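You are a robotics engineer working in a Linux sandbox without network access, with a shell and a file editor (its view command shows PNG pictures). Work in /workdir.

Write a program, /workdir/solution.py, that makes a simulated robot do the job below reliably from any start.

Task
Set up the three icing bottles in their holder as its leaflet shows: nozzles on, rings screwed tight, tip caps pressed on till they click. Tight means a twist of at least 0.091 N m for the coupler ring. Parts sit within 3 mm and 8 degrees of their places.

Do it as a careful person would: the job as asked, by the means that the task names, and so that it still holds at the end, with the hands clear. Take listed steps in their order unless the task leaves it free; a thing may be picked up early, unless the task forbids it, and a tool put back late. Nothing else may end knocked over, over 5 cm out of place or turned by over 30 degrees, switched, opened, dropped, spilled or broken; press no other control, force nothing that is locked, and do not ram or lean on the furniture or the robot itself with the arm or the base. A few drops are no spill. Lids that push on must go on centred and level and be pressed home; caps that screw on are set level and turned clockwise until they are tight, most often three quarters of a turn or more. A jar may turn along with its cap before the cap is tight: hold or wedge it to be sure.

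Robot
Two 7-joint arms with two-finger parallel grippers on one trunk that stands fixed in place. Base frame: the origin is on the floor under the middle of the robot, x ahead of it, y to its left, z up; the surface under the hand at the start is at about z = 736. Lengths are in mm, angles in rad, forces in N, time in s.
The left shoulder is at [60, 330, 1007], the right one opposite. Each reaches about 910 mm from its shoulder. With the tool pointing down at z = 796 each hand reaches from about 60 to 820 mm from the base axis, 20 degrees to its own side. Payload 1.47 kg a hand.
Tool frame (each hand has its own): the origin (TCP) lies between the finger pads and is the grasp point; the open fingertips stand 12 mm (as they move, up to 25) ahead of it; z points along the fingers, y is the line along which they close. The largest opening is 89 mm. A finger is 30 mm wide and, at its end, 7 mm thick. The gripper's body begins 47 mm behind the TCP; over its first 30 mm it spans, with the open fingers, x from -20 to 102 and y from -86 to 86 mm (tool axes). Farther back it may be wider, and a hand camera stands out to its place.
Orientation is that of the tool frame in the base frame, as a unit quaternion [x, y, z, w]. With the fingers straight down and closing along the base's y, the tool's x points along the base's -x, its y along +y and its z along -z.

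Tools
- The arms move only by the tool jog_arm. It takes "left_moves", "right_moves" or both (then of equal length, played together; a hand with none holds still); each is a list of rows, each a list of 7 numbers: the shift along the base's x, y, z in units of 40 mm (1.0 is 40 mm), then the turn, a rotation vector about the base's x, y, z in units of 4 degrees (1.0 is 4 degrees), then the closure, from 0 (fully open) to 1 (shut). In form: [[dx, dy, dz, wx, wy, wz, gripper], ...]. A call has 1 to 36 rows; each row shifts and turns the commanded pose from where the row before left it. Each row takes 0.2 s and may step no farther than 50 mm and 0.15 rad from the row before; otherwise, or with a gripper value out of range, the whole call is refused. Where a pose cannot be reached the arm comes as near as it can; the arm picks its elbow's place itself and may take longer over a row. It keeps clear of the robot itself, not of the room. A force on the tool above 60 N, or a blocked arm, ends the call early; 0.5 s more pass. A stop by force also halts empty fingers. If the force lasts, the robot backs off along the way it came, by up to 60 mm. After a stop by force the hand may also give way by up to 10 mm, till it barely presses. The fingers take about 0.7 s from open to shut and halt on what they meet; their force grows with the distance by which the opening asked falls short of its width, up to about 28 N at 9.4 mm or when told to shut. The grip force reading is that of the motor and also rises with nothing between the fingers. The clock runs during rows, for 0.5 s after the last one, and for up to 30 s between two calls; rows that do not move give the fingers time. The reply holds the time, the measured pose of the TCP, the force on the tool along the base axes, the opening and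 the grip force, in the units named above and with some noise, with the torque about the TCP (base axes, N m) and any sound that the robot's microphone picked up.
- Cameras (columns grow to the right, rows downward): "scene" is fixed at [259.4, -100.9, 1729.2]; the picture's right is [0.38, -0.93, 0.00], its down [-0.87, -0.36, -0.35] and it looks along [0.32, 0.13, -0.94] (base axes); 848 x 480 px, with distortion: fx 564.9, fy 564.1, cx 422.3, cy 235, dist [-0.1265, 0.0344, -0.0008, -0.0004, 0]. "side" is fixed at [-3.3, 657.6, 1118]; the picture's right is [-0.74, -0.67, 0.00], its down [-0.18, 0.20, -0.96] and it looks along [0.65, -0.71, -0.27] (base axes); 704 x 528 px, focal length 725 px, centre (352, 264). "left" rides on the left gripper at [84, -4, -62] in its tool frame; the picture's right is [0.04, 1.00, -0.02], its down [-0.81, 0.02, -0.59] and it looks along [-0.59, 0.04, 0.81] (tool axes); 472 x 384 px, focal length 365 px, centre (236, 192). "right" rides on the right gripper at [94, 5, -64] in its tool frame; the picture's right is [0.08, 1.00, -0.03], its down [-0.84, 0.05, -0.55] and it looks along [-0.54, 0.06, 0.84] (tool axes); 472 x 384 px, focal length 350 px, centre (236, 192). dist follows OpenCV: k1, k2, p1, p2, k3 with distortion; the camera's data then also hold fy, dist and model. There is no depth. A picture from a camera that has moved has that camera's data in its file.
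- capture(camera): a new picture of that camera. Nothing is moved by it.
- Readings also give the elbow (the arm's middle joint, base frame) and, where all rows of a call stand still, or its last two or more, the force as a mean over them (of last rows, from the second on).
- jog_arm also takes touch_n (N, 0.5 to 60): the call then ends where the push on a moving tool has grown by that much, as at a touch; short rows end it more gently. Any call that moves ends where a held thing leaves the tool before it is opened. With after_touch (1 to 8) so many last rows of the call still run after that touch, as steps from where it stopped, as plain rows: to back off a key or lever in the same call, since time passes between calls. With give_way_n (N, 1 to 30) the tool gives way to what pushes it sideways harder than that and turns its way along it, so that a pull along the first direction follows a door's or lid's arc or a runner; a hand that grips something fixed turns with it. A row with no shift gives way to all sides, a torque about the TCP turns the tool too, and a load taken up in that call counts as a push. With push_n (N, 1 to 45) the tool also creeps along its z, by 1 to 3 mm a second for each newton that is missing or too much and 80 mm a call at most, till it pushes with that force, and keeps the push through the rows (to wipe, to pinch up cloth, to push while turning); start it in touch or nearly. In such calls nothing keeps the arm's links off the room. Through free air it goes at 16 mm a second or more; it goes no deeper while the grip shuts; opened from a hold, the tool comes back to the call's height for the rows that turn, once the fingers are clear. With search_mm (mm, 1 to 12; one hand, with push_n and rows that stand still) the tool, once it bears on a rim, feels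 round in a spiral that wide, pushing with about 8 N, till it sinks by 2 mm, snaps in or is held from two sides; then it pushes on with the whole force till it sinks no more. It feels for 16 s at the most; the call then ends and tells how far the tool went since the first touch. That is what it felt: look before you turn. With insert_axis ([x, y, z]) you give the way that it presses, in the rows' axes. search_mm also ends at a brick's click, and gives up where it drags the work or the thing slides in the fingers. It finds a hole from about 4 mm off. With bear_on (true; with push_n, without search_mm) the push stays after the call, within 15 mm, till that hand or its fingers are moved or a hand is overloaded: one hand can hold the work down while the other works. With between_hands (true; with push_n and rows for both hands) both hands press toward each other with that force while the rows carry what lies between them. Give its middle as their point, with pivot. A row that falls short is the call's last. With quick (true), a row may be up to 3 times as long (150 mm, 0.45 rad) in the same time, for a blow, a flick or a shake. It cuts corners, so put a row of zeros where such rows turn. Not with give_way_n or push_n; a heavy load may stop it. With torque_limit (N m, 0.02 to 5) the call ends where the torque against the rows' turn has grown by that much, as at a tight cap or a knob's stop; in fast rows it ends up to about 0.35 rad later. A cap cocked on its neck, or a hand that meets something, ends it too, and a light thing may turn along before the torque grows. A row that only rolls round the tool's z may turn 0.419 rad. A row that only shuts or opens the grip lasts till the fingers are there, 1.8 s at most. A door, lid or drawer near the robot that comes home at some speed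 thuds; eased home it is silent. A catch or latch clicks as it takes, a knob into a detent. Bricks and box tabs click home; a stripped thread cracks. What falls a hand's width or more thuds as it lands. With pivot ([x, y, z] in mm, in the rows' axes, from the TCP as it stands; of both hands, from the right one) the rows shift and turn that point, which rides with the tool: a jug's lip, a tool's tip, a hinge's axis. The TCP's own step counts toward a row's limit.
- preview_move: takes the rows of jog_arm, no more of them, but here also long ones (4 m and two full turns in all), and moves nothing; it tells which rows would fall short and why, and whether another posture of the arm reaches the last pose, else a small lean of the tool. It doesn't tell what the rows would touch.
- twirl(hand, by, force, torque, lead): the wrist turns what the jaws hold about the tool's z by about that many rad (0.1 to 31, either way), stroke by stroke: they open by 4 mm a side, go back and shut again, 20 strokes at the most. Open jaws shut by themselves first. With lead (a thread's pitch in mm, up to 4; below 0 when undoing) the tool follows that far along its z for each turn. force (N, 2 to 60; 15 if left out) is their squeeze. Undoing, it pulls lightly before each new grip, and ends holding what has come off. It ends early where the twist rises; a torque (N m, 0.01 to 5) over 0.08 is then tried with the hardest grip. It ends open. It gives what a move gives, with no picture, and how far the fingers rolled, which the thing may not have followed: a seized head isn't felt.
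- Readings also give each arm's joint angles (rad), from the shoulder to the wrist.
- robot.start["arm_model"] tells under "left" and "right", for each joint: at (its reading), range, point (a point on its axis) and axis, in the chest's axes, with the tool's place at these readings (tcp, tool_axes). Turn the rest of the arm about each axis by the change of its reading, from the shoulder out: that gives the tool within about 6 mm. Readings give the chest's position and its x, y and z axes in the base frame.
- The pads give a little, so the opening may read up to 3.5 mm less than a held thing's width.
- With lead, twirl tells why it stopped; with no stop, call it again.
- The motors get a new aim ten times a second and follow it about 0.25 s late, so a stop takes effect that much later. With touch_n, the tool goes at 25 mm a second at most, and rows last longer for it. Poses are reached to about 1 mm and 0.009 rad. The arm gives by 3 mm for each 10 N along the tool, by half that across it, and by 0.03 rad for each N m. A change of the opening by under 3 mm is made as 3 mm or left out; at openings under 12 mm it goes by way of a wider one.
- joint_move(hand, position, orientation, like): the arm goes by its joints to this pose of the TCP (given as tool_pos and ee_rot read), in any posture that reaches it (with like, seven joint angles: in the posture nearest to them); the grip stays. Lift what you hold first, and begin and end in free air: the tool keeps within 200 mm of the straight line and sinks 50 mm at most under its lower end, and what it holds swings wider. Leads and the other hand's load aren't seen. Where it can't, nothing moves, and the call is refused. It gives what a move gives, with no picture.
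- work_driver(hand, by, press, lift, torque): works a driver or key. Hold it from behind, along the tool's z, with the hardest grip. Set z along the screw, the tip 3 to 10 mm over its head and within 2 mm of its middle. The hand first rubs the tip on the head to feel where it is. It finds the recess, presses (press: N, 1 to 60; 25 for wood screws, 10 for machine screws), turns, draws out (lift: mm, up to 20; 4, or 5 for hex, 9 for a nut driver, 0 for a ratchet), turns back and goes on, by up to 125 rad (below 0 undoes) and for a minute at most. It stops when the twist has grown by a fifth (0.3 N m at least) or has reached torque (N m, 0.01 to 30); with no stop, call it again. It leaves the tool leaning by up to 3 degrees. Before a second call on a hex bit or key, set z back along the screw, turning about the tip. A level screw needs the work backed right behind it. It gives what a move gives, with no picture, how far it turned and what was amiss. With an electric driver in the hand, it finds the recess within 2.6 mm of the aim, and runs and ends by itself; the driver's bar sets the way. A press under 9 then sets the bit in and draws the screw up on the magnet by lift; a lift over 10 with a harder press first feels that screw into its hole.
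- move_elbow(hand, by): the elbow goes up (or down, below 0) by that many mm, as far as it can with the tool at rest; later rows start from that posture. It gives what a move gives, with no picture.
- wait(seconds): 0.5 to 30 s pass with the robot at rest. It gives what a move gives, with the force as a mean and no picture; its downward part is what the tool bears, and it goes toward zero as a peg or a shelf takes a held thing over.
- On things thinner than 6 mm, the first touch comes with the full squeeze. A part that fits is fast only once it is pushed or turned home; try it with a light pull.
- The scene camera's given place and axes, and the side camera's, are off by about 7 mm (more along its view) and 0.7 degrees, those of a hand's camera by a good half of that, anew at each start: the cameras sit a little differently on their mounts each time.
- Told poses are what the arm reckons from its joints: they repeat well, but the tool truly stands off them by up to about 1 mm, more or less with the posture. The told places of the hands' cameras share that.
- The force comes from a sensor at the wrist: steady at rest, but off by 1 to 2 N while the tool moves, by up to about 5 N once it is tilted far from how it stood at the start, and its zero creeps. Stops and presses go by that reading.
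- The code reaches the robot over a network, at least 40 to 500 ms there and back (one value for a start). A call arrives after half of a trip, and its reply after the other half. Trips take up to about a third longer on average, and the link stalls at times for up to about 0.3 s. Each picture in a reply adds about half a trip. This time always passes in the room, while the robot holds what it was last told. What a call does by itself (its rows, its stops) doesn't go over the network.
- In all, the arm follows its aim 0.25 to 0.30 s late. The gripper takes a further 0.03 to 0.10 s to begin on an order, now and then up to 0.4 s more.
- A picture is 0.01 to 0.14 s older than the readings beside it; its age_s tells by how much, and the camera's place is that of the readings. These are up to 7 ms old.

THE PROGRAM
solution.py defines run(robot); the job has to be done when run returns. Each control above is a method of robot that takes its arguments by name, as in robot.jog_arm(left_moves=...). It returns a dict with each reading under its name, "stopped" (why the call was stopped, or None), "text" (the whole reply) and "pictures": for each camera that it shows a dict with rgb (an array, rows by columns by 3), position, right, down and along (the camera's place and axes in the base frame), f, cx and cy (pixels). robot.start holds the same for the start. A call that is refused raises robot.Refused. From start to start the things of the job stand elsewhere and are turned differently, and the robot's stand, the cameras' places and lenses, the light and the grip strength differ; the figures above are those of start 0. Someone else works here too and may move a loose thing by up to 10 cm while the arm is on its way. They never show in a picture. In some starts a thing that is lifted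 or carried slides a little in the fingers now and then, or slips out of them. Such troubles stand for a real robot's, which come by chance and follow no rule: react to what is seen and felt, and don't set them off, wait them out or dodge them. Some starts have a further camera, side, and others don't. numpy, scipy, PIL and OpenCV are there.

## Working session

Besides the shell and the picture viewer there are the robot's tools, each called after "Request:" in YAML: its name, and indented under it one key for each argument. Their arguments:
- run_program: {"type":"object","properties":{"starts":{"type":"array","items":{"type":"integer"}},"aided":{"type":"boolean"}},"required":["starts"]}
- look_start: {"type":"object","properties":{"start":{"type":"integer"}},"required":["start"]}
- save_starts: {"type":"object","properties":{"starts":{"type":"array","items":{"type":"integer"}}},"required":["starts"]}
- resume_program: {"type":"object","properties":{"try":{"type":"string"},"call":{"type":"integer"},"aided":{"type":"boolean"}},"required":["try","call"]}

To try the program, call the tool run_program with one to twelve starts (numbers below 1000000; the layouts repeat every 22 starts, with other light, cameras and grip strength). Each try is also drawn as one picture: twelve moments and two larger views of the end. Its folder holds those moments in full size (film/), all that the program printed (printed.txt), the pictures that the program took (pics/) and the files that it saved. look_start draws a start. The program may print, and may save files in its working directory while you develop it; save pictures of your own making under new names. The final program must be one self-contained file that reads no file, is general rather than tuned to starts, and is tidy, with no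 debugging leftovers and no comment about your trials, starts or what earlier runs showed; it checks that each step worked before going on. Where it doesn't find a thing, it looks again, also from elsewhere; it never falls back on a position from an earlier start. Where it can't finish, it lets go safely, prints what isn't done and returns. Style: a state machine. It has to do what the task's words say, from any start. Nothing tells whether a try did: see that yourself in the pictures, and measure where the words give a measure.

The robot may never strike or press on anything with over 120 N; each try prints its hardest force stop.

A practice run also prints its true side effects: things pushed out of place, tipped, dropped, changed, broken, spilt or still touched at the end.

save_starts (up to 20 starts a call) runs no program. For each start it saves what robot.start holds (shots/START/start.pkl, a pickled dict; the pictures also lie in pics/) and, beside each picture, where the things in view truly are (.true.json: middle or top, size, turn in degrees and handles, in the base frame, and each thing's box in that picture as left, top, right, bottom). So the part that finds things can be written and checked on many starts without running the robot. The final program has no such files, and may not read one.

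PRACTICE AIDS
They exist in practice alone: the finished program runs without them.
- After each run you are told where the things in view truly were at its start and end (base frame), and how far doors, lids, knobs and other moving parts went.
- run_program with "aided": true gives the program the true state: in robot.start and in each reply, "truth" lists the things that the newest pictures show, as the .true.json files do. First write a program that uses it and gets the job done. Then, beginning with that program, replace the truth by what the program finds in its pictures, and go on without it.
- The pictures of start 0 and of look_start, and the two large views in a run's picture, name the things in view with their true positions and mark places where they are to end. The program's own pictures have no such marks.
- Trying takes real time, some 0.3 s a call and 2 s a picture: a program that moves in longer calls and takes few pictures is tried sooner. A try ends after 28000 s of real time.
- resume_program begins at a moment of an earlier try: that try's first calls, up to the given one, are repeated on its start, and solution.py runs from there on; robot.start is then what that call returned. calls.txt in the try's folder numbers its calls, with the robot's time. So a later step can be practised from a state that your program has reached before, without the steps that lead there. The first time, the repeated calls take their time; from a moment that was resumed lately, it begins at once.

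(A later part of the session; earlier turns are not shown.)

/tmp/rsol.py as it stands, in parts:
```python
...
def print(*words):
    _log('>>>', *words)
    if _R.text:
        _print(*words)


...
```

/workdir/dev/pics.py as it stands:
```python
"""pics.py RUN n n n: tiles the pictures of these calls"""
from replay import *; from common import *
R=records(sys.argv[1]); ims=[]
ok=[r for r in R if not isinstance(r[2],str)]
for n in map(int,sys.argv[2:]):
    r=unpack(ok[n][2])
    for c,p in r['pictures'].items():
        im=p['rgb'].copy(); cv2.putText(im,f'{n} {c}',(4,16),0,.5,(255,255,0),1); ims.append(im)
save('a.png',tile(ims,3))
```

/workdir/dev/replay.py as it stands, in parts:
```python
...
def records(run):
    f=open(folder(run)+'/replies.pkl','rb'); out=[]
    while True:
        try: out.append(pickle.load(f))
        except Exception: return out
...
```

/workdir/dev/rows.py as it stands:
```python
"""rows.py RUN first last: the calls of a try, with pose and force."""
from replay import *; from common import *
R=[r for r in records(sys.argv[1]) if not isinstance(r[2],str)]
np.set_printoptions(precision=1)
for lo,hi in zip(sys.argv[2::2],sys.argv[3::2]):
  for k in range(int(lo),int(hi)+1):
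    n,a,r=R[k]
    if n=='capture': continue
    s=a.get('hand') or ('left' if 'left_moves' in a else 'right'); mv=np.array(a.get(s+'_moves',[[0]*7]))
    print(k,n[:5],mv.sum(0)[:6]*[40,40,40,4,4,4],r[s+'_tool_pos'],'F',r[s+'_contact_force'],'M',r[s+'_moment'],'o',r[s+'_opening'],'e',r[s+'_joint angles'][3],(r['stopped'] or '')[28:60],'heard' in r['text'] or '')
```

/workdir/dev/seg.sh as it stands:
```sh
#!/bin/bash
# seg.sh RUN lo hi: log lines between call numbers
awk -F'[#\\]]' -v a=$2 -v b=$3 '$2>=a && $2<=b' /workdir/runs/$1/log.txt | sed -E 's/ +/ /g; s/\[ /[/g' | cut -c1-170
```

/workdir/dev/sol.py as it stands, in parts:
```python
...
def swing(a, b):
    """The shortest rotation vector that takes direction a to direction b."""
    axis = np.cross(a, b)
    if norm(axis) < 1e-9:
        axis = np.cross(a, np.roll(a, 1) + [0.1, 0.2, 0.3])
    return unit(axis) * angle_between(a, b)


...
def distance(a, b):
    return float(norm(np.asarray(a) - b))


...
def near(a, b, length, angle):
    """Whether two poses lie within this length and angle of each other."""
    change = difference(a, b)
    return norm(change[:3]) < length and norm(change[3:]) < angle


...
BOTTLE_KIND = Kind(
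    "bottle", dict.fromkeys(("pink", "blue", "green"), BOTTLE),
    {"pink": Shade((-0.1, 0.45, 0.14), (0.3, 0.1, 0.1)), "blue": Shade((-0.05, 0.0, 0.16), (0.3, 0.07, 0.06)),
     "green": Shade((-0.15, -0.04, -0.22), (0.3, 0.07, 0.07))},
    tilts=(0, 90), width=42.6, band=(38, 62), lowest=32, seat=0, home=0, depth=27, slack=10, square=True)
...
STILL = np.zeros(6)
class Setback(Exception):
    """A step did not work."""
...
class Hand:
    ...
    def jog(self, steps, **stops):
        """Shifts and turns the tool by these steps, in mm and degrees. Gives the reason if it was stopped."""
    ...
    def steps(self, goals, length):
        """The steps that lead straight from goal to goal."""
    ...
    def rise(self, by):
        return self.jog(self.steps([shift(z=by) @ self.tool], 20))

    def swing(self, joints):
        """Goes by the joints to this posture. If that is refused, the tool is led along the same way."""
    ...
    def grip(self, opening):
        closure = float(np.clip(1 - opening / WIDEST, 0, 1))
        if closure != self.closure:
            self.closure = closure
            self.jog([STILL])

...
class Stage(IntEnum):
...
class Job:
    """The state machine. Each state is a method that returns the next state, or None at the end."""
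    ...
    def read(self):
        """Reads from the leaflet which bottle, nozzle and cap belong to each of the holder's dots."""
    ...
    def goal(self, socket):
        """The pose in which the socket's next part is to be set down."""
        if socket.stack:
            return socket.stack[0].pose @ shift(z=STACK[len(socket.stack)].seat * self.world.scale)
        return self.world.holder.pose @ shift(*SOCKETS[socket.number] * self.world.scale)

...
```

```bash
cd /workdir/dev; cat > tight.py <<'E'
"""tight.py GLOB: per ring: the angle of each stroke (* = stopped by torque, ! = at the firm limit)."""
from replay import *; from scipy.spatial.transform import Rotation
for d in sorted(glob.glob(f'/workdir/runs/{sys.argv[1]}/replies.pkl')):
    R=[r for r in records(d.split('/')[3]) if not isinstance(r[2],str) and 'left_tool_pos' in r[2]]; out=''; total=0
    for k,(n,a,r) in enumerate(R):
        s='left' if 'left_moves' in a else 'right'
        if 'torque_limit' in a:
            ang=(20-np.degrees((Rotation.from_quat(r[s+'_ee_rot'])*Rotation.from_quat(R[k-1][2][s+'_ee_rot']).inv()).as_rotvec()[2]))%360-20; total+=ang
            if r['stopped'] or a['torque_limit']>0.1: out+=f" {ang:.0f}{'*'*bool(r['stopped'])}{'!'*(a['torque_limit']>0.1)}({r[s+'_moment'][2]-R[k-1][2][s+'_moment'][2]:.2f})"
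            if not any('torque_limit' in x[1] for x in R[k+1:k+6]): out+=f' ={total:.0f} |'; total=0
    print(d.split('/')[3],out)
E
python3 tight.py '019_*'; python3 rows.py 019_start24 145 152 | cut -c1-220; python3 - <<'E'
import sys; sys.path.insert(0,'.')
from replay import *
R=[r for r in records('019_start24') if not isinstance(r[2],str)]
print(R[147][2]['text'][-700:]); print(R[146][2]['right_joint angles'],R[146][1].get('like'))
print([r[2]['stopped'] for r in R if r[1].get('torque_limit')==0.18][0])
E
```

```text
019_start12  34*(-0.01) 14*!(-0.01) =468 | 169*(-0.06) 19*!(-0.01) =468 | 175*(-0.10) 12*!(-0.02) =468 |
019_start20  103*(-0.05) 19*!(-0.02) =482 | 195*(-0.03) 8*!(0.06) =483 | 189*(-0.05) 11*!(0.07) =480 |
019_start24  77*(0.02) 1*!(0.00) =557 | 66*(0.00) 10*!(0.03) =556 | 276*(-0.03) 2*!(0.00) =557 |
019_start27  101*(-0.01) 13*!(0.02) =594 | 21*(0.00) 14*!(-0.01) =595 | 17*(-0.10) 16*!(0.00) =594 |
019_start30  246*(-0.03) 7*!(-0.02) =533 | 244*(-0.04) 8*!(-0.01) =532 | 241*(-0.01) 5*!(0.08) =527 |
019_start32  239*(0.00) 5*!(0.00) =805 | 105*(-0.08) 2*!(0.00) =528 | 242*(-0.03) 3*!(-0.01) =526 |
019_start33  257*(-0.04) 14*!(0.01) =551 | 260*(-0.10) 9*!(0.04) =550 | 262*(-0.07) 7*!(0.12) =550 |
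019_start37  123*(-0.07) 18*!(0.01) =561 | 268*(-0.09) 12*!(0.03) =560 | 273*(-0.02) 8*!(0.13) =561 |
145 jog_a [ 0.  0. 83.  0.  0.  0.] [593.6, -341.0, 892.2] F [-0.1, 0.3, 0.2] M [-0.03, 0.01, -0.03] o 17.9 e 1.997  
146 jog_a [140.8 390.7  42.1  -4.1   1.5  24.8] [784.3, -97.5, 984.3] F [-0.2, 0.6, 0.5] M [-0.05, 0.05, -0.08] o 17.7 e 0.487  
147 jog_a [-49.9 147.2 -50.    5.2  19.3  16.1] [782.4, -93.8, 981.9] F [-0.5, 1.0, 0.4] M [-0.08, 0.01, -0.12] o 17.7 e 0.522  
148 jog_a [0. 0. 0. 0. 0. 0.] [781.9, -93.0, 982.4] F [-0.1, 0.6, 0.4] M [-0.04, 0.04, -0.06] o 17.7 e 0.492  
149 jog_a [ 88.5  92.1 120.   30.  -25.1  -3.2] [870.5, -1.6, 1102.4] F [-0.5, 0.5, 0.7] M [-0.01, 0.1, -0.08] o 17.7 e 0.764  
150 joint [0 0 0 0 0 0] [729.1, 71.0, 934.1] F [-0.4, 0.7, 0.4] M [-0.06, -0.01, -0.05] o 17.7 e 1.077  
151 jog_a [0.3 0.3 0.2 0.1 0.1 0. ] [729.7, 72.2, 934.4] F [-0.5, 0.5, 0.2] M [-0.04, -0.03, -0.04] o 17.7 e 1.068  
joint angles: [-0.293, -0.892, -0.012, 2.623, -0.009, 1.412, -0.304]
left_elbow: [-127.1, 274.1, 1232.0]
right_tool_pos: [782.4, -93.8, 981.9]
right_ee_rot: [0.888, 0.15, 0.433, 0.042]
right_contact_force: [-0.5, 1.0, 0.4]
right_moment: [-0.08, 0.01, -0.12]
right_opening: 17.7
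right_grasp_force: 28.0
right_joint angles: [0.63, 1.251, -1.508, 0.522, -1.81, -0.915, 2.906]
right_elbow: [316.0, -207.9, 1096.0]
right hand out of reach, approached as far as the arm can: row 1 (row 1: the arm is stretched; short by 23.0 mm and 0.07 rad)
right joints allow a turn about the tool's z of: [0.175, -5.934]
chest position: [0.1, -0.2, 1007.0]
chest axes: [[1.0, 0.0, 0.0], [0.0, 1.0, 0.0], [0.0, 0.0, 1.0]]
[0.609, 1.218, -1.353, 0.487, -1.991, -0.876, 2.953] None
stopped in row 3 (left hand): the torque grew by the amount asked; the commanded pose is now the measured one
```

```bash
cd /workdir/dev; python3 - <<'E'
import sys; sys.path.insert(0,'.')
from replay import *
for d in sorted(glob.glob('/workdir/runs/01[679]_*/replies.pkl')):
    R=records(d.split('/')[3]); n=0
    for k,r in enumerate(R):
        if isinstance(r[2],str):
            j=[x for x in R[:k] if not isinstance(x[2],str) and 'left_tool_pos' in x[2]][-1][2][r[1]['hand']+'_joint angles']
            print(d.split('/')[3],n,r[2][:130],np.round(j,1),np.round(r[1]['like'],1))
        else: n+=1
E
grep -n -B3 -A12 "PUT_ON" ../runs/019_start32/log.txt | grep -E "touch|ring" | sed -E 's/ +/ /g; s/\[ /[/g' | cut -c1-120 | sed -n 7,22p
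```

```text
017_start12 405 it found no way there; nothing moved [-0.3 -0.9 -0.   2.6 -0.   1.4 -0.3] [ 0.7 -0.4  0.   2.7 -1.3  0.4  1.1]
017_start12 1041 it found no way there; nothing moved [ 0.5 -0.   0.1  2.2 -0.4  0.8  0.3] [-0.3 -0.1  0.   3.  -1.1 -0.9  0.2]
017_start12 1044 it found no way there; nothing moved [-0.4 -0.1  0.1  3.  -1.1 -0.9  0.3] [ 0.5  0.1  0.   2.2 -0.2  0.9 -2.1]
017_start13 94 it found no way there; nothing moved [-0.4  0.1  0.2  2.5 -1.2 -0.4  0.8] [ 0.6  0.3  0.   2.  -1.2  0.4 -1.6]
017_start33 294 it found no way there; nothing moved [ 0.6 -0.7 -0.   2.9 -0.2  0.7 -2.4] [ 0.4  0.  -0.   2.6  0.2 -0.2 -1.3]
019_start24 146 it found no way there; nothing moved [ 0.3  0.3 -0.6  2.  -2.3 -0.4  2.2] [ 0.5  0.7  0.   1.4  0.   0.5 -0.1]
019_start24 149 it found no way there; nothing moved [ 0.6  1.3 -1.5  0.5 -1.8 -0.9  2.9] [ 0.6  1.1 -0.8  0.8 -1.2 -0.1  2. ]
019_start24 449 it found no way there; nothing moved [ 0.1  0.1  0.2  2.5 -1.2 -0.8  0.6] [ 0.5  0.5  0.1  1.7 -1.1  0.5 -0.3]
019_start32 228 it found no way there; nothing moved [ 0.2  0.7 -0.   1.1  0.3  1.3  1.8] [ 0.9  0.8 -0.   0.9 -0.6  1.7 -1.2]
019_start33 62 it found no way there; nothing moved [ 0.4 -0.5  0.   2.8 -0.9  0.5  0.9] [-0.3 -0.9  0.   2.6 -0.   1.4 -0.3]
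82-[324 #191] touch 4 left [-0.1 -0.5 -11.4] F [0.1 0.1 0.4]
93-[355 #211] touch 4 left [-0.4 -0.4 -12.4] F [0.2 -0.1 1.2]
97-[358 #215] TAKE white ring right lean -35 cost 24 socket 0 
98-[375 #220] track white ring 0.82 by [0.2 1.2 0.4 0. -0.2 0. ] err [-0.1 1.7 -0.4] tilt 18/18
99-[379 #222] track white ring 0.82 by [-0.1 -0.3 -0. -0. -0.2 -0. ] err [-0.2 1.4 -0.5] tilt 18/18
105-[404 #234] touch 4 left [-0.6 -0. -18.3] F [0. -0.3 1.4]
107-[411 #239] track white ring 0.71 by [1. -1.8 0.6 -8.1 0.1 0.1] err [2.3 -2.5 -2.9] tilt 8/10
110-[421 #246] track white ring 0.71 by [-0.2 0.9 2.3 -0.7 -0. 0. ] err [0.3 1.1 -1.1] tilt 1/10
126-[514 #283] TAKE white ring right lean 12 cost 8 socket 2 
127-[521 #287] track white ring 0.94 by [-0.3 -0.3 0.1 -0. -0. -0. ] err [-0.9 0. -0.9] tilt 0/0
128-[526 #289] track white ring 0.90 by [-0.3 -0.1 0. 0. 0. -0. ] err [-1.2 -0. -0.9] tilt 0/0
134-[542 #300] touch 4 left [-0.6 -0.4 -16.4] F [0. 0.4 0.4]
136-[551 #305] track white ring 0.71 by [-0.2 0.1 0. 0. -0.2 0. ] err [0.2 -0.3 0.6] tilt 0/0
146-[608 #330] TAKE white ring right lean 0 cost 1 socket 1 
147-[613 #333] track white ring 0.94 by [-0.7 -0.2 0.1 -0. 0. 0. ] err [-0.8 0.1 -0.9] tilt 0/0
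148-[617 #335] track white ring 0.87 by [-0. -0.1 0. 0. 0. 0. ] err [-0.8 0. -0.9] tilt 0/0
```

```bash
cd /workdir/dev; ./seg.sh 019_start32 215 283 | cut -c1-150; python3 rows.py 019_start32 234 238 | cut -c1-200;  python3 rows.py 019_start32 300 303 | cut -c1-200; python3 pics.py 019_start32 233 239 246; cat src/50_chain.py
```

```text
[358 #215] track gold nozzle 0.82 by [0.4 0.7 -0.1 0.1 -0.1 -0. ] err [-0.7 -0.2 -1.1] tilt 0/0
[358 #215] choose cpu 9
[358 #215] TAKE white ring right lean -35 cost 24 socket 0 
[375 #220] track white ring 0.82 by [0.2 1.2 0.4 0. -0.2 0. ] err [-0.1 1.7 -0.4] tilt 18/18
[379 #222] track white ring 0.82 by [-0.1 -0.3 -0. -0. -0.2 -0. ] err [-0.2 1.4 -0.5] tilt 18/18
[385 #226] PUT_ON
[398 #231] load 0.55 by [-2. 0.2 -1. 0.1 -3.2 -0.1] err [1.6 -3.9 -0.6] tilt 3/3 open 28.8
[398 #231] track base 0.66 by [1.3 -0.3 0.2 0. 0. -0.3] err [0.2 -1.2 -1.1] tilt 0/0
[400 #233] load 0.81 by [-0.3 -0. 0.8 0. -0.3 -0. ] err [2.4 -3.9 -0.4] tilt 0/0 open 28.8
[400 #233] track base 0.66 by [0. -0.5 0.1 0. 0. -0.3] err [0.3 -1.7 -1.2] tilt 0/0
[404 #234] touch 4 left [-0.6 -0. -18.3] F [0. -0.3 1.4]
[411 #238] CHECK
[411 #239] track white ring 0.71 by [1. -1.8 0.6 -8.1 0.1 0.1] err [2.3 -2.5 -2.9] tilt 8/10
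[421 #246] stereo [579.3 4.3 837.6]
[421 #246] track base 0.72 by [-0.8 1.8 0.2 0. 0. 0.2] err [-0.5 0.1 -1.1] tilt 0/0
[421 #246] track white ring 0.71 by [-0.2 0.9 2.3 -0.7 -0. 0. ] err [0.3 1.1 -1.1] tilt 1/10
[421 #246] SCREW
[432 #252] track base 0.74 by [1. -0.4 0.1 0. 0. 0.4] err [0.5 -0.4 -1.2] tilt 0/0
[445 #255] turn -280 lim 0.08 stop False z 854.7 M [0.01, 0.02, 0.0] F [-0.2, 0.2, 2.4] open 30.4
[464 #259] turn -280 lim 0.08 stop False z 851.1 M [0.04, 0.02, 0.0] F [-0.7, 0.0, 2.8] open 30.1
[483 #263] turn -280 lim 0.08 stop True z 851.5 M [0.0, -0.06, -0.01] F [0.3, -0.5, 1.0] open 29.1
[487 #266] turn -40 lim 0.18 stop True z 851.4 M [-0.01, -0.08, 0.0] F [-0.8, 0.4, 0.0] open 29.1
[489 #268] CHECK
[489 #269] track white ring 0.72 by [0.3 0.7 0.1 -0.5 0.1 0. ] err [0.9 0.4 -0.7] tilt 1/0
[489 #269] TAKE white ring right lean 12 cost 8 socket 2 
[502 #275] track white ring 0.10 by [4.6 -7.4 -0.1 -0. -0. 0.1] err [20.1 -71.4 -1.1] tilt 0/0
[502 #275] >>> take: the white ring is not where it was
[502 #275] RECOVER
[504 #276] SEARCH
[514 #283] stereo [610.5 -332. 752.7]
[514 #283] found white ring 0.68 err [-0.6 0.3 -1. ] tilt 0/0 
[514 #283] TAKE white ring right lean 12 cost 8 socket 2 
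234 jog_a [ -0.1   0.2 -57.    0.   -0.1  -0.5] [578.4, 7.0, 862.3] F [0.0, -0.3, 1.4] M [-0.02, -0.07, -0.04] o 28.8 e 1.3 d): the force on the tool change 
235 jog_a [ 0.   0.  -5.3  0.   0.   0. ] [578.1, 7.0, 861.2] F [0.0, 0.0, -0.1] M [0.0, -0.06, -0.05] o 28.8 e 1.386 d): the force on the tool change 
236 jog_a [0. 0. 0. 0. 0. 0.] [578.3, 6.7, 861.6] F [0.0, 0.2, 0.4] M [0.05, -0.02, -0.06] o 39.0 e 1.386  
237 jog_a [-0.2  0.3 44.6 -0.   0.   0. ] [577.8, 7.3, 906.2] F [0.1, 0.4, 0.2] M [0.01, -0.02, -0.07] o 39.0 e 1.342  
238 jog_a [-14.6  24.7  47.5  -0.    0.    0. ] [563.5, 31.8, 954.0] F [-0.1, 0.1, 0.1] M [0.05, -0.03, -0.04] o 39.0 e 1.21  
300 jog_a [ -0.    0.2 -56.8  -0.3  -0.   -0.4] [733.5, -47.6, 865.2] F [0.0, 0.4, 0.4] M [-0.1, 0.06, -0.01] o 29.1 e 1.086 d): the force on the tool change 
301 jog_a [ 0.   0.  -3.4  0.   0.   0. ] [733.0, -47.9, 861.3] F [-0.1, 0.7, 0.5] M [-0.12, 0.05, -0.03] o 29.1 e 1.093  
302 jog_a [0. 0. 0. 0. 0. 0.] [733.1, -47.9, 861.2] F [0.2, 1.0, 0.3] M [-0.15, 0.03, -0.03] o 39.0 e 1.093  
303 jog_a [-0.1  0.  45.1  0.  -0.  -0. ] [732.5, -48.1, 906.0] F [0.3, 0.8, 0.1] M [-0.12, 0.05, -0.01] o 39.0 e 1.026  
# ---------------------------------------------------------------------------------------------
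# The arms
# ---------------------------------------------------------------------------------------------

class Chain:
    """The joints of one arm. Works on many postures at once."""

    def __init__(self, model, chest):
        self.rest = np.array(model["at"])
        self.low, self.high = np.array(model["range"]).T
        self.axes = unit(model["axis"]) @ chest[:3, :3].T
        self.points = apply(chest, model["point"])
        self.shoulder = self.points[0]
        tool = shift(*model["tcp"])
        tool[:3, :3] = Rotation.from_matrix(np.array(model["tool_axes"]).T).as_matrix()
        self.tool = chest @ tool
        self.cross = np.array([np.cross(np.eye(3), axis) for axis in self.axes])

    def forward(self, joints):
        """The tool poses, and the axis of each joint with a point on it."""
        angles = (joints - self.rest)[:, :, None, None]
        links = np.tile(np.eye(4), (len(joints), 7, 1, 1))
        links[..., :3, :3] += np.sin(angles) * self.cross + (1 - np.cos(angles)) * (self.cross @ self.cross)
        links[..., :3, 3] = self.points - (links[..., :3, :3] @ self.points[..., None])[..., 0]
        for k in range(1, 7):
            links[:, k] = links[:, k - 1] @ links[:, k]
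        axes = (links[..., :3, :3] @ self.axes[..., None])[..., 0]
        points = (links[..., :3, :3] @ self.points[..., None])[..., 0] + links[..., :3, 3]
        return links[:, 6] @ self.tool, axes, points

    def follow(self, joints, goals, rounds=3, elbow_fixed=False):
        """The nearby postures that reach the goals, and by how many mm they still miss them."""
        lever = 200.0
        for left in range(rounds, -1, -1):
            tools, axes, points = self.forward(joints)
            spin = Rotation.from_matrix(goals[:, :3, :3] @ tools[:, :3, :3].transpose(0, 2, 1)).as_rotvec()
            error = np.hstack([goals[:, :3, 3] - tools[:, :3, 3], spin * lever])
            miss = norm(error, axis=1)
            if not left:
                return joints, miss
            jacobian = np.dstack([np.cross(axes, tools[:, None, :3, 3] - points), axes * lever])
            if elbow_fixed:
                jacobian[:, 2] = 0
            normal = jacobian.transpose(0, 2, 1) @ jacobian + np.eye(6) * (20 + 0.05 * miss ** 2)[:, None, None]
            step = (jacobian @ np.linalg.solve(normal, error[..., None]))[..., 0]
            joints = joints + step / np.maximum(1, np.abs(step).max(1, keepdims=True) / 0.4)

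    def solve(self, goals, wrist=1.2):
        """The postures with the elbow up that reach the goals, and by how many mm they miss them."""
        joints = np.tile([0, 0.5, 0, 1.8, 0, wrist, 0], (len(goals), 1))
        wrists = goals[:, :3, 3] - 200 * goals[:, :3, 2] - self.shoulder
        joints[:, 0] = np.radians(bearing(wrists.T)) * self.axes[0, 2]
        tools, axes, _ = self.forward(joints)
        rest = tools[:, :3, :3].transpose(0, 2, 1) @ goals[:, :3, :3]
        roll = np.arctan2(rest[:, 1, 0] - rest[:, 0, 1], rest[:, 0, 0] + rest[:, 1, 1])
        joints[:, 6] = roll * (axes[:, 6] * tools[:, :3, 2]).sum(1)
        joints, miss = self.follow(joints, goals, 16, elbow_fixed=True)
        joints[:, ::2] = wrap(joints[:, ::2], 2 * np.pi)
        flipped, wound = abs(joints[:, 4]) > np.pi / 2, abs(joints[:, 6]) > self.high[6] - 0.15
        if wound.any():  # an elbow that stands a little aside gives the last joint room
            joints[wound, 2] = -0.6 * np.sign(joints[wound, 6])
            joints[wound], miss[wound] = self.follow(joints[wound], goals[wound], 8, elbow_fixed=True)
        if wrist > 0 and flipped.any():
            joints[flipped], miss[flipped] = self.solve(goals[flipped], -wrist)
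        return joints, miss

    def strain(self, joints, miss):
        """How awkward the postures are. Near a limit or a stretched elbow it is infinite."""
        spare = np.minimum(joints - self.low, self.high - joints).min(1)
        elbow, wrist = joints[:, 3], abs(joints[:, 5])
        cost = 2 * joints[:, 6] ** 2 + 2 * joints[:, 4] ** 2 + 160 * np.maximum(1.05 - elbow, 0) ** 2 + 20 * np.maximum(0.3 - wrist, 0)
        return np.where((miss < 1) & (spare > 0.08) & (elbow > 0.65) & (abs(joints[:, 2]) < 1), cost, np.inf)
```

View /workdir/view/a.png

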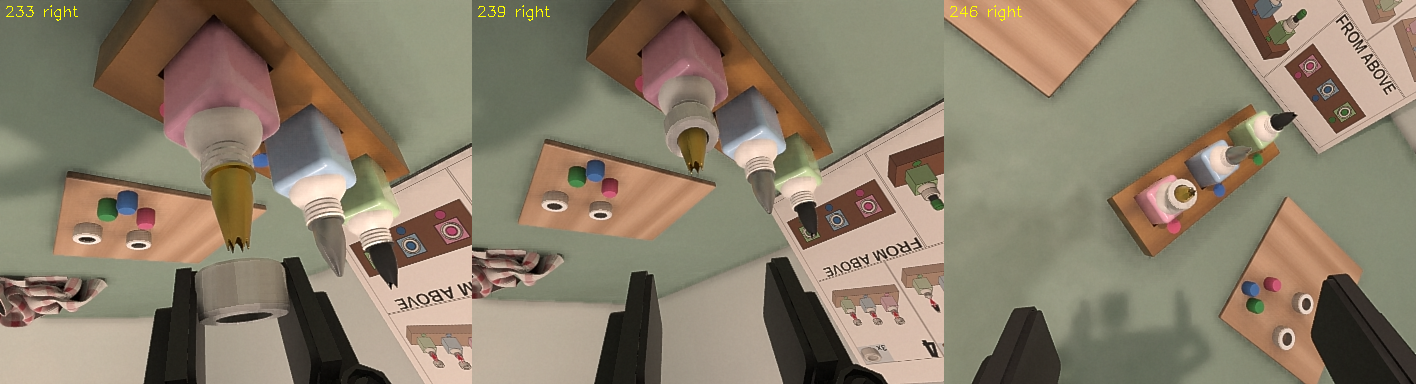

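```bash
cd /workdir/dev; python3 - <<'E'
import sys; sys.path.insert(0,'.')
from replay import *
D=[]
for d in sorted(glob.glob('/workdir/runs/01[679]_*/replies.pkl')):
    R=[r for r in records(d.split('/')[3]) if not isinstance(r[2],str)]
    for k,r in enumerate(R):
        if r[0]=='joint_move':
            j=[x for x in R[:k] if 'left_tool_pos' in x[2]][-1][2][r[1]['hand']+'_joint angles']
            e=np.array(r[2][r[1]['hand']+'_joint angles']); D.append((abs(e-r[1]['like']).max(),d.split('/')[3],k,np.round(j,1),np.round(r[1]['like'],1),e.round(1)))
print(len(D),np.percentile([d[0] for d in D],(50,90,99)))
for d in sorted(D,key=lambda d:-d[0])[:6]: print(*d)
E
```

```text
1857 [0.01418345 0.0619     0.17875151]
0.332 016_start18 46 [ 0.  -0.   0.   2.3  1.1  0.5 -0.9] [ 0.5 -0.   0.   2.3 -1.1  0.5  0.9] [ 0.1 -0.   0.3  2.3 -1.1  0.5  0.9]
0.33192117776383967 017_start20 49 [-0.1 -0.  -0.   2.3  1.1  0.5 -0.9] [ 0.4 -0.   0.   2.3 -1.1  0.5  0.9] [ 0.  -0.   0.3  2.3 -1.1  0.5  0.9]
0.3226440413465517 017_start12 1110 [-0.3 -0.1 -0.   3.  -1.1 -0.9  0.2] [ 0.5  0.   0.   2.2 -0.1  0.8 -2.2] [ 0.1  0.   0.3  2.2 -0.1  0.8 -2.2]
0.3071769671401517 017_start12 707 [0.3 0.2 0.  1.9 0.1 1.  0.7] [ 1.  -0.  -0.6  2.3 -0.1  0.7  2.9] [ 0.7 -0.  -0.3  2.3 -0.   0.7  2.9]
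0.29161740900064187 017_start12 833 [-0.3 -0.1 -0.   3.  -1.1 -0.9  0.2] [ 0.5  0.   0.   2.2 -0.1  0.8 -2.2] [ 0.2  0.   0.3  2.2 -0.1  0.8 -2.2]
0.26281543245666494 017_start7 22 [ 0.2  0.2  0.   2.3  0.5  0.2 -0.9] [ 0.4 -0.   0.   2.8 -0.1 -0.6  0.1] [ 0.1 -0.   0.3  2.8 -0.1 -0.6  0.1]
```

```bash
cd /workdir/dev; cat > /tmp/e.py <<'E'
import sys; sys.path.insert(0,'/workdir/dev'); import ed
ed.sub('55','''    def swing(self, joints):
        """Goes by the joints to this posture. If that is refused, the tool is led along the same way."""
''','''    def swing(self, joints, halvings=2):
        """Goes by the joints to this posture. If that is refused, it goes in halves, or at last leads the tool that way."""
''','''        except Setback:
            stop = self.jog(self.steps(way + [goal], 40))
        if stop:
            raise Setback(stop)
''','''        except Setback:
            if halvings:
                self.swing((self.joints + joints) / 2, halvings - 1)
                return self.swing(joints, halvings - 1)
            stop = self.jog(self.steps(way + [goal], 40))
        return self.arrive(goal, stop)
''','''        stop = self.jog(self.steps([goal], 30) + [STILL])
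        if stop or not near(self.tool, goal, 12, 6):
''','''        self.arrive(goal, self.jog(self.steps([goal], 30) + [STILL]))

    def arrive(self, goal, stop):
        """Makes sure that a move through free air has ended at its goal."""
        if stop or not near(self.tool, goal, 12, 6):
''')
ed.sub('70','''        socket, part = self.socket, self.socket.stack[-1]
        for again in (False, True):
''','''        socket, part = self.socket, self.socket.stack[-1]
        length, angle = (8, 16) if socket.stage == Stage.SCREW else (4, 7)  # a loose ring may hang on the nozzle's flange
        for again in (False, True):
''','distance(found.middle, part.middle) < 4 and found.tilt < 7:','distance(found.middle, part.middle) < length and found.tilt < angle:')
E
python3 /tmp/e.py; cat build.py; cat ../runs/01[3-9]_*/printed.txt | sed -E 's/(pink|blue|green|gold|silver|black|white|left|right) //g; s/[-+]?[0-9]+/N/g' | cut -c1-110 | sort | uniq -c | sort -rn | head -24; python3 - <<'E'
import sys; sys.path.insert(0,'.')
from replay import *
for d in sorted(glob.glob('/workdir/runs/01*/replies.pkl')):
    R=[r for r in records(d.split('/')[3]) if not isinstance(r[2],str) and 'left_tool_pos' in r[2]]
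    for k,r in enumerate(R):
        if 'left the tool' in (r[2].get('stopped') or ''):
            s=r[1].get('hand') or ('left' if 'left_moves' in r[1] else 'right')
            print(d.split('/')[3],r[0],[(x[2]['time_s'],x[2][s+'_tool_pos'][2],x[2][s+'_opening']) for x in R[k-2:k+1]])
E
```

```text
import glob,sys
src=''.join(open(f).read() for f in sorted(glob.glob('/workdir/dev/src/*.py'))).rstrip()+'\n'
open('/workdir/dev/sol.py','w').write(src)
if len(sys.argv)>1:
    extra=open('/workdir/dev/debug.py').read() if sys.argv[1]=='debug' else ''
    open('/workdir/solution.py','w').write(src+extra)
     24 study: the cap is not where it seemed to be
     21 Done: the three bottles stand in the holder with their nozzles, tight rings and clicked caps.
     10 take: the fingers closed to N mm, which is not the width of the nozzle
      9 choose: the nozzle can't be taken as it lies
      5 screw: the ring is not between the fingers
      5 put_on: the ring did not go into its seat (N mm)
      5 put_on: the holder is not where it was
      4 Not done: the bottle has no nozzle.
      3 twist [N.N, N.N, N.N] [N.N, N.N, N.N] N.N  [('writing', [N.N, N.N, N.N], N), ('coupler', [N.N, N.N, N.N], N)]
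      3 take: the ring is not where it was
      3 still N.N [N.N, N.N, N.N] [N.N, N.N, N.N] [N.N, N.N, N.N] []
      3 put_on: the cap did not go into its seat (N mm)
      2 take: the nozzle is not where it was
      2 search: the nozzle was not found
      2 put_on: the nozzle did not go into its seat (N mm)
      2 put_on: the hand has no free way
      2 put_on: stopped in row N (hand): the held thing the tool; the commanded pose is now the measured one
      2 pN N.N [N.N, N.N, N.N] [N.N, N.N, N.N] [N.N, N.N, N.N] []
      1 take: the nozzle did not come up
      1 take: the hand has no free way
      1 take: the cap is not where it was
      1 take: the bottle did not come up
      1 still N.N [N.N, N.N, N.N] [N.N, N.N, N.N] [N.N, N.N, N.N] ['stops so far: N']
      1 start [N.N, N.N, N.N] [N.N, N.N, N.N] N.N  [('writing', [N.N, N.N, N.N], N), ('coupler', [N.N, N.N, N.N], N)]
010_start21 jog_arm [(380.3, 797.6, 54.0), (381.9, 797.8, 42.3), (383.4, 844.9, 23.5)]
016_start11 jog_arm [(249.1, 894.3, 38.0), (251.1, 893.2, 38.0), (252.4, 810.3, 0.0)]
016_start11 jog_arm [(647.5, 762.0, 29.0), (648.5, 762.0, 15.5), (649.9, 807.6, 0.0)]
016_start5 jog_arm [(747.7, 765.6, 19.9), (749.5, 810.8, 19.9), (751.0, 888.8, 0.0)]
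017_start12 jog_arm [(253.7, 812.4, 40.8), (255.7, 858.1, 40.8), (256.6, 862.6, 23.1)]
017_start16 jog_arm [(207.7, 801.0, 51.2), (209.3, 801.5, 40.9), (211.0, 847.4, 22.4)]
```

```bash
cd /workdir/dev; cat > stress.py <<'E'


# ======================= stress test: drops parts on purpose =======================
_plain_take, _plain_run = Job.take, run
_DROPS = {}


def take(self):
    following = _plain_take(self)
    if not _DROPS:
        _DROPS['rng'] = rng = np.random.default_rng(int(abs(self.world.holder.foot).sum() * 1000))
        P = self.world.parts
        _DROPS['parts'] = [P[rng.integers(3) + 3 * k] for k in range(4) if k or rng.random() < 0.5]
    rng, hand = _DROPS['rng'], self.hand
    if self.plan.part in _DROPS['parts']:
        _DROPS['parts'].remove(self.plan.part)
        step = np.array([*rng.uniform(-12, 12, 2), rng.uniform(0, 70), *rng.uniform(-12, 12, 2), 0])
        hand.jog([step / 3] * 3)
        hand.grip(hand.opening + 9)
        if self.plan.part.kind is BOTTLE_KIND:
            hand.rise(30)
        hand.grip(0)
        raise Setback(f"dropped the {self.plan.part} on purpose from {45 + step[2]:.0f}")
    return following


Job.take = take
E
cat > build.py <<'E'
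import glob,sys
src=''.join(open(f).read() for f in sorted(glob.glob('/workdir/dev/src/*.py'))).rstrip()+'\n'
open('/workdir/dev/sol.py','w').write(src)
if len(sys.argv)>1:
    open('/workdir/solution.py','w').write(src+''.join(open(f'/workdir/dev/{x}.py').read() for x in sys.argv[1:] if x!='final'))
E
python3 build.py debug stress; python3 -c "import ast;ast.parse(open('/workdir/solution.py').read())"
```

```text
(no output)
```

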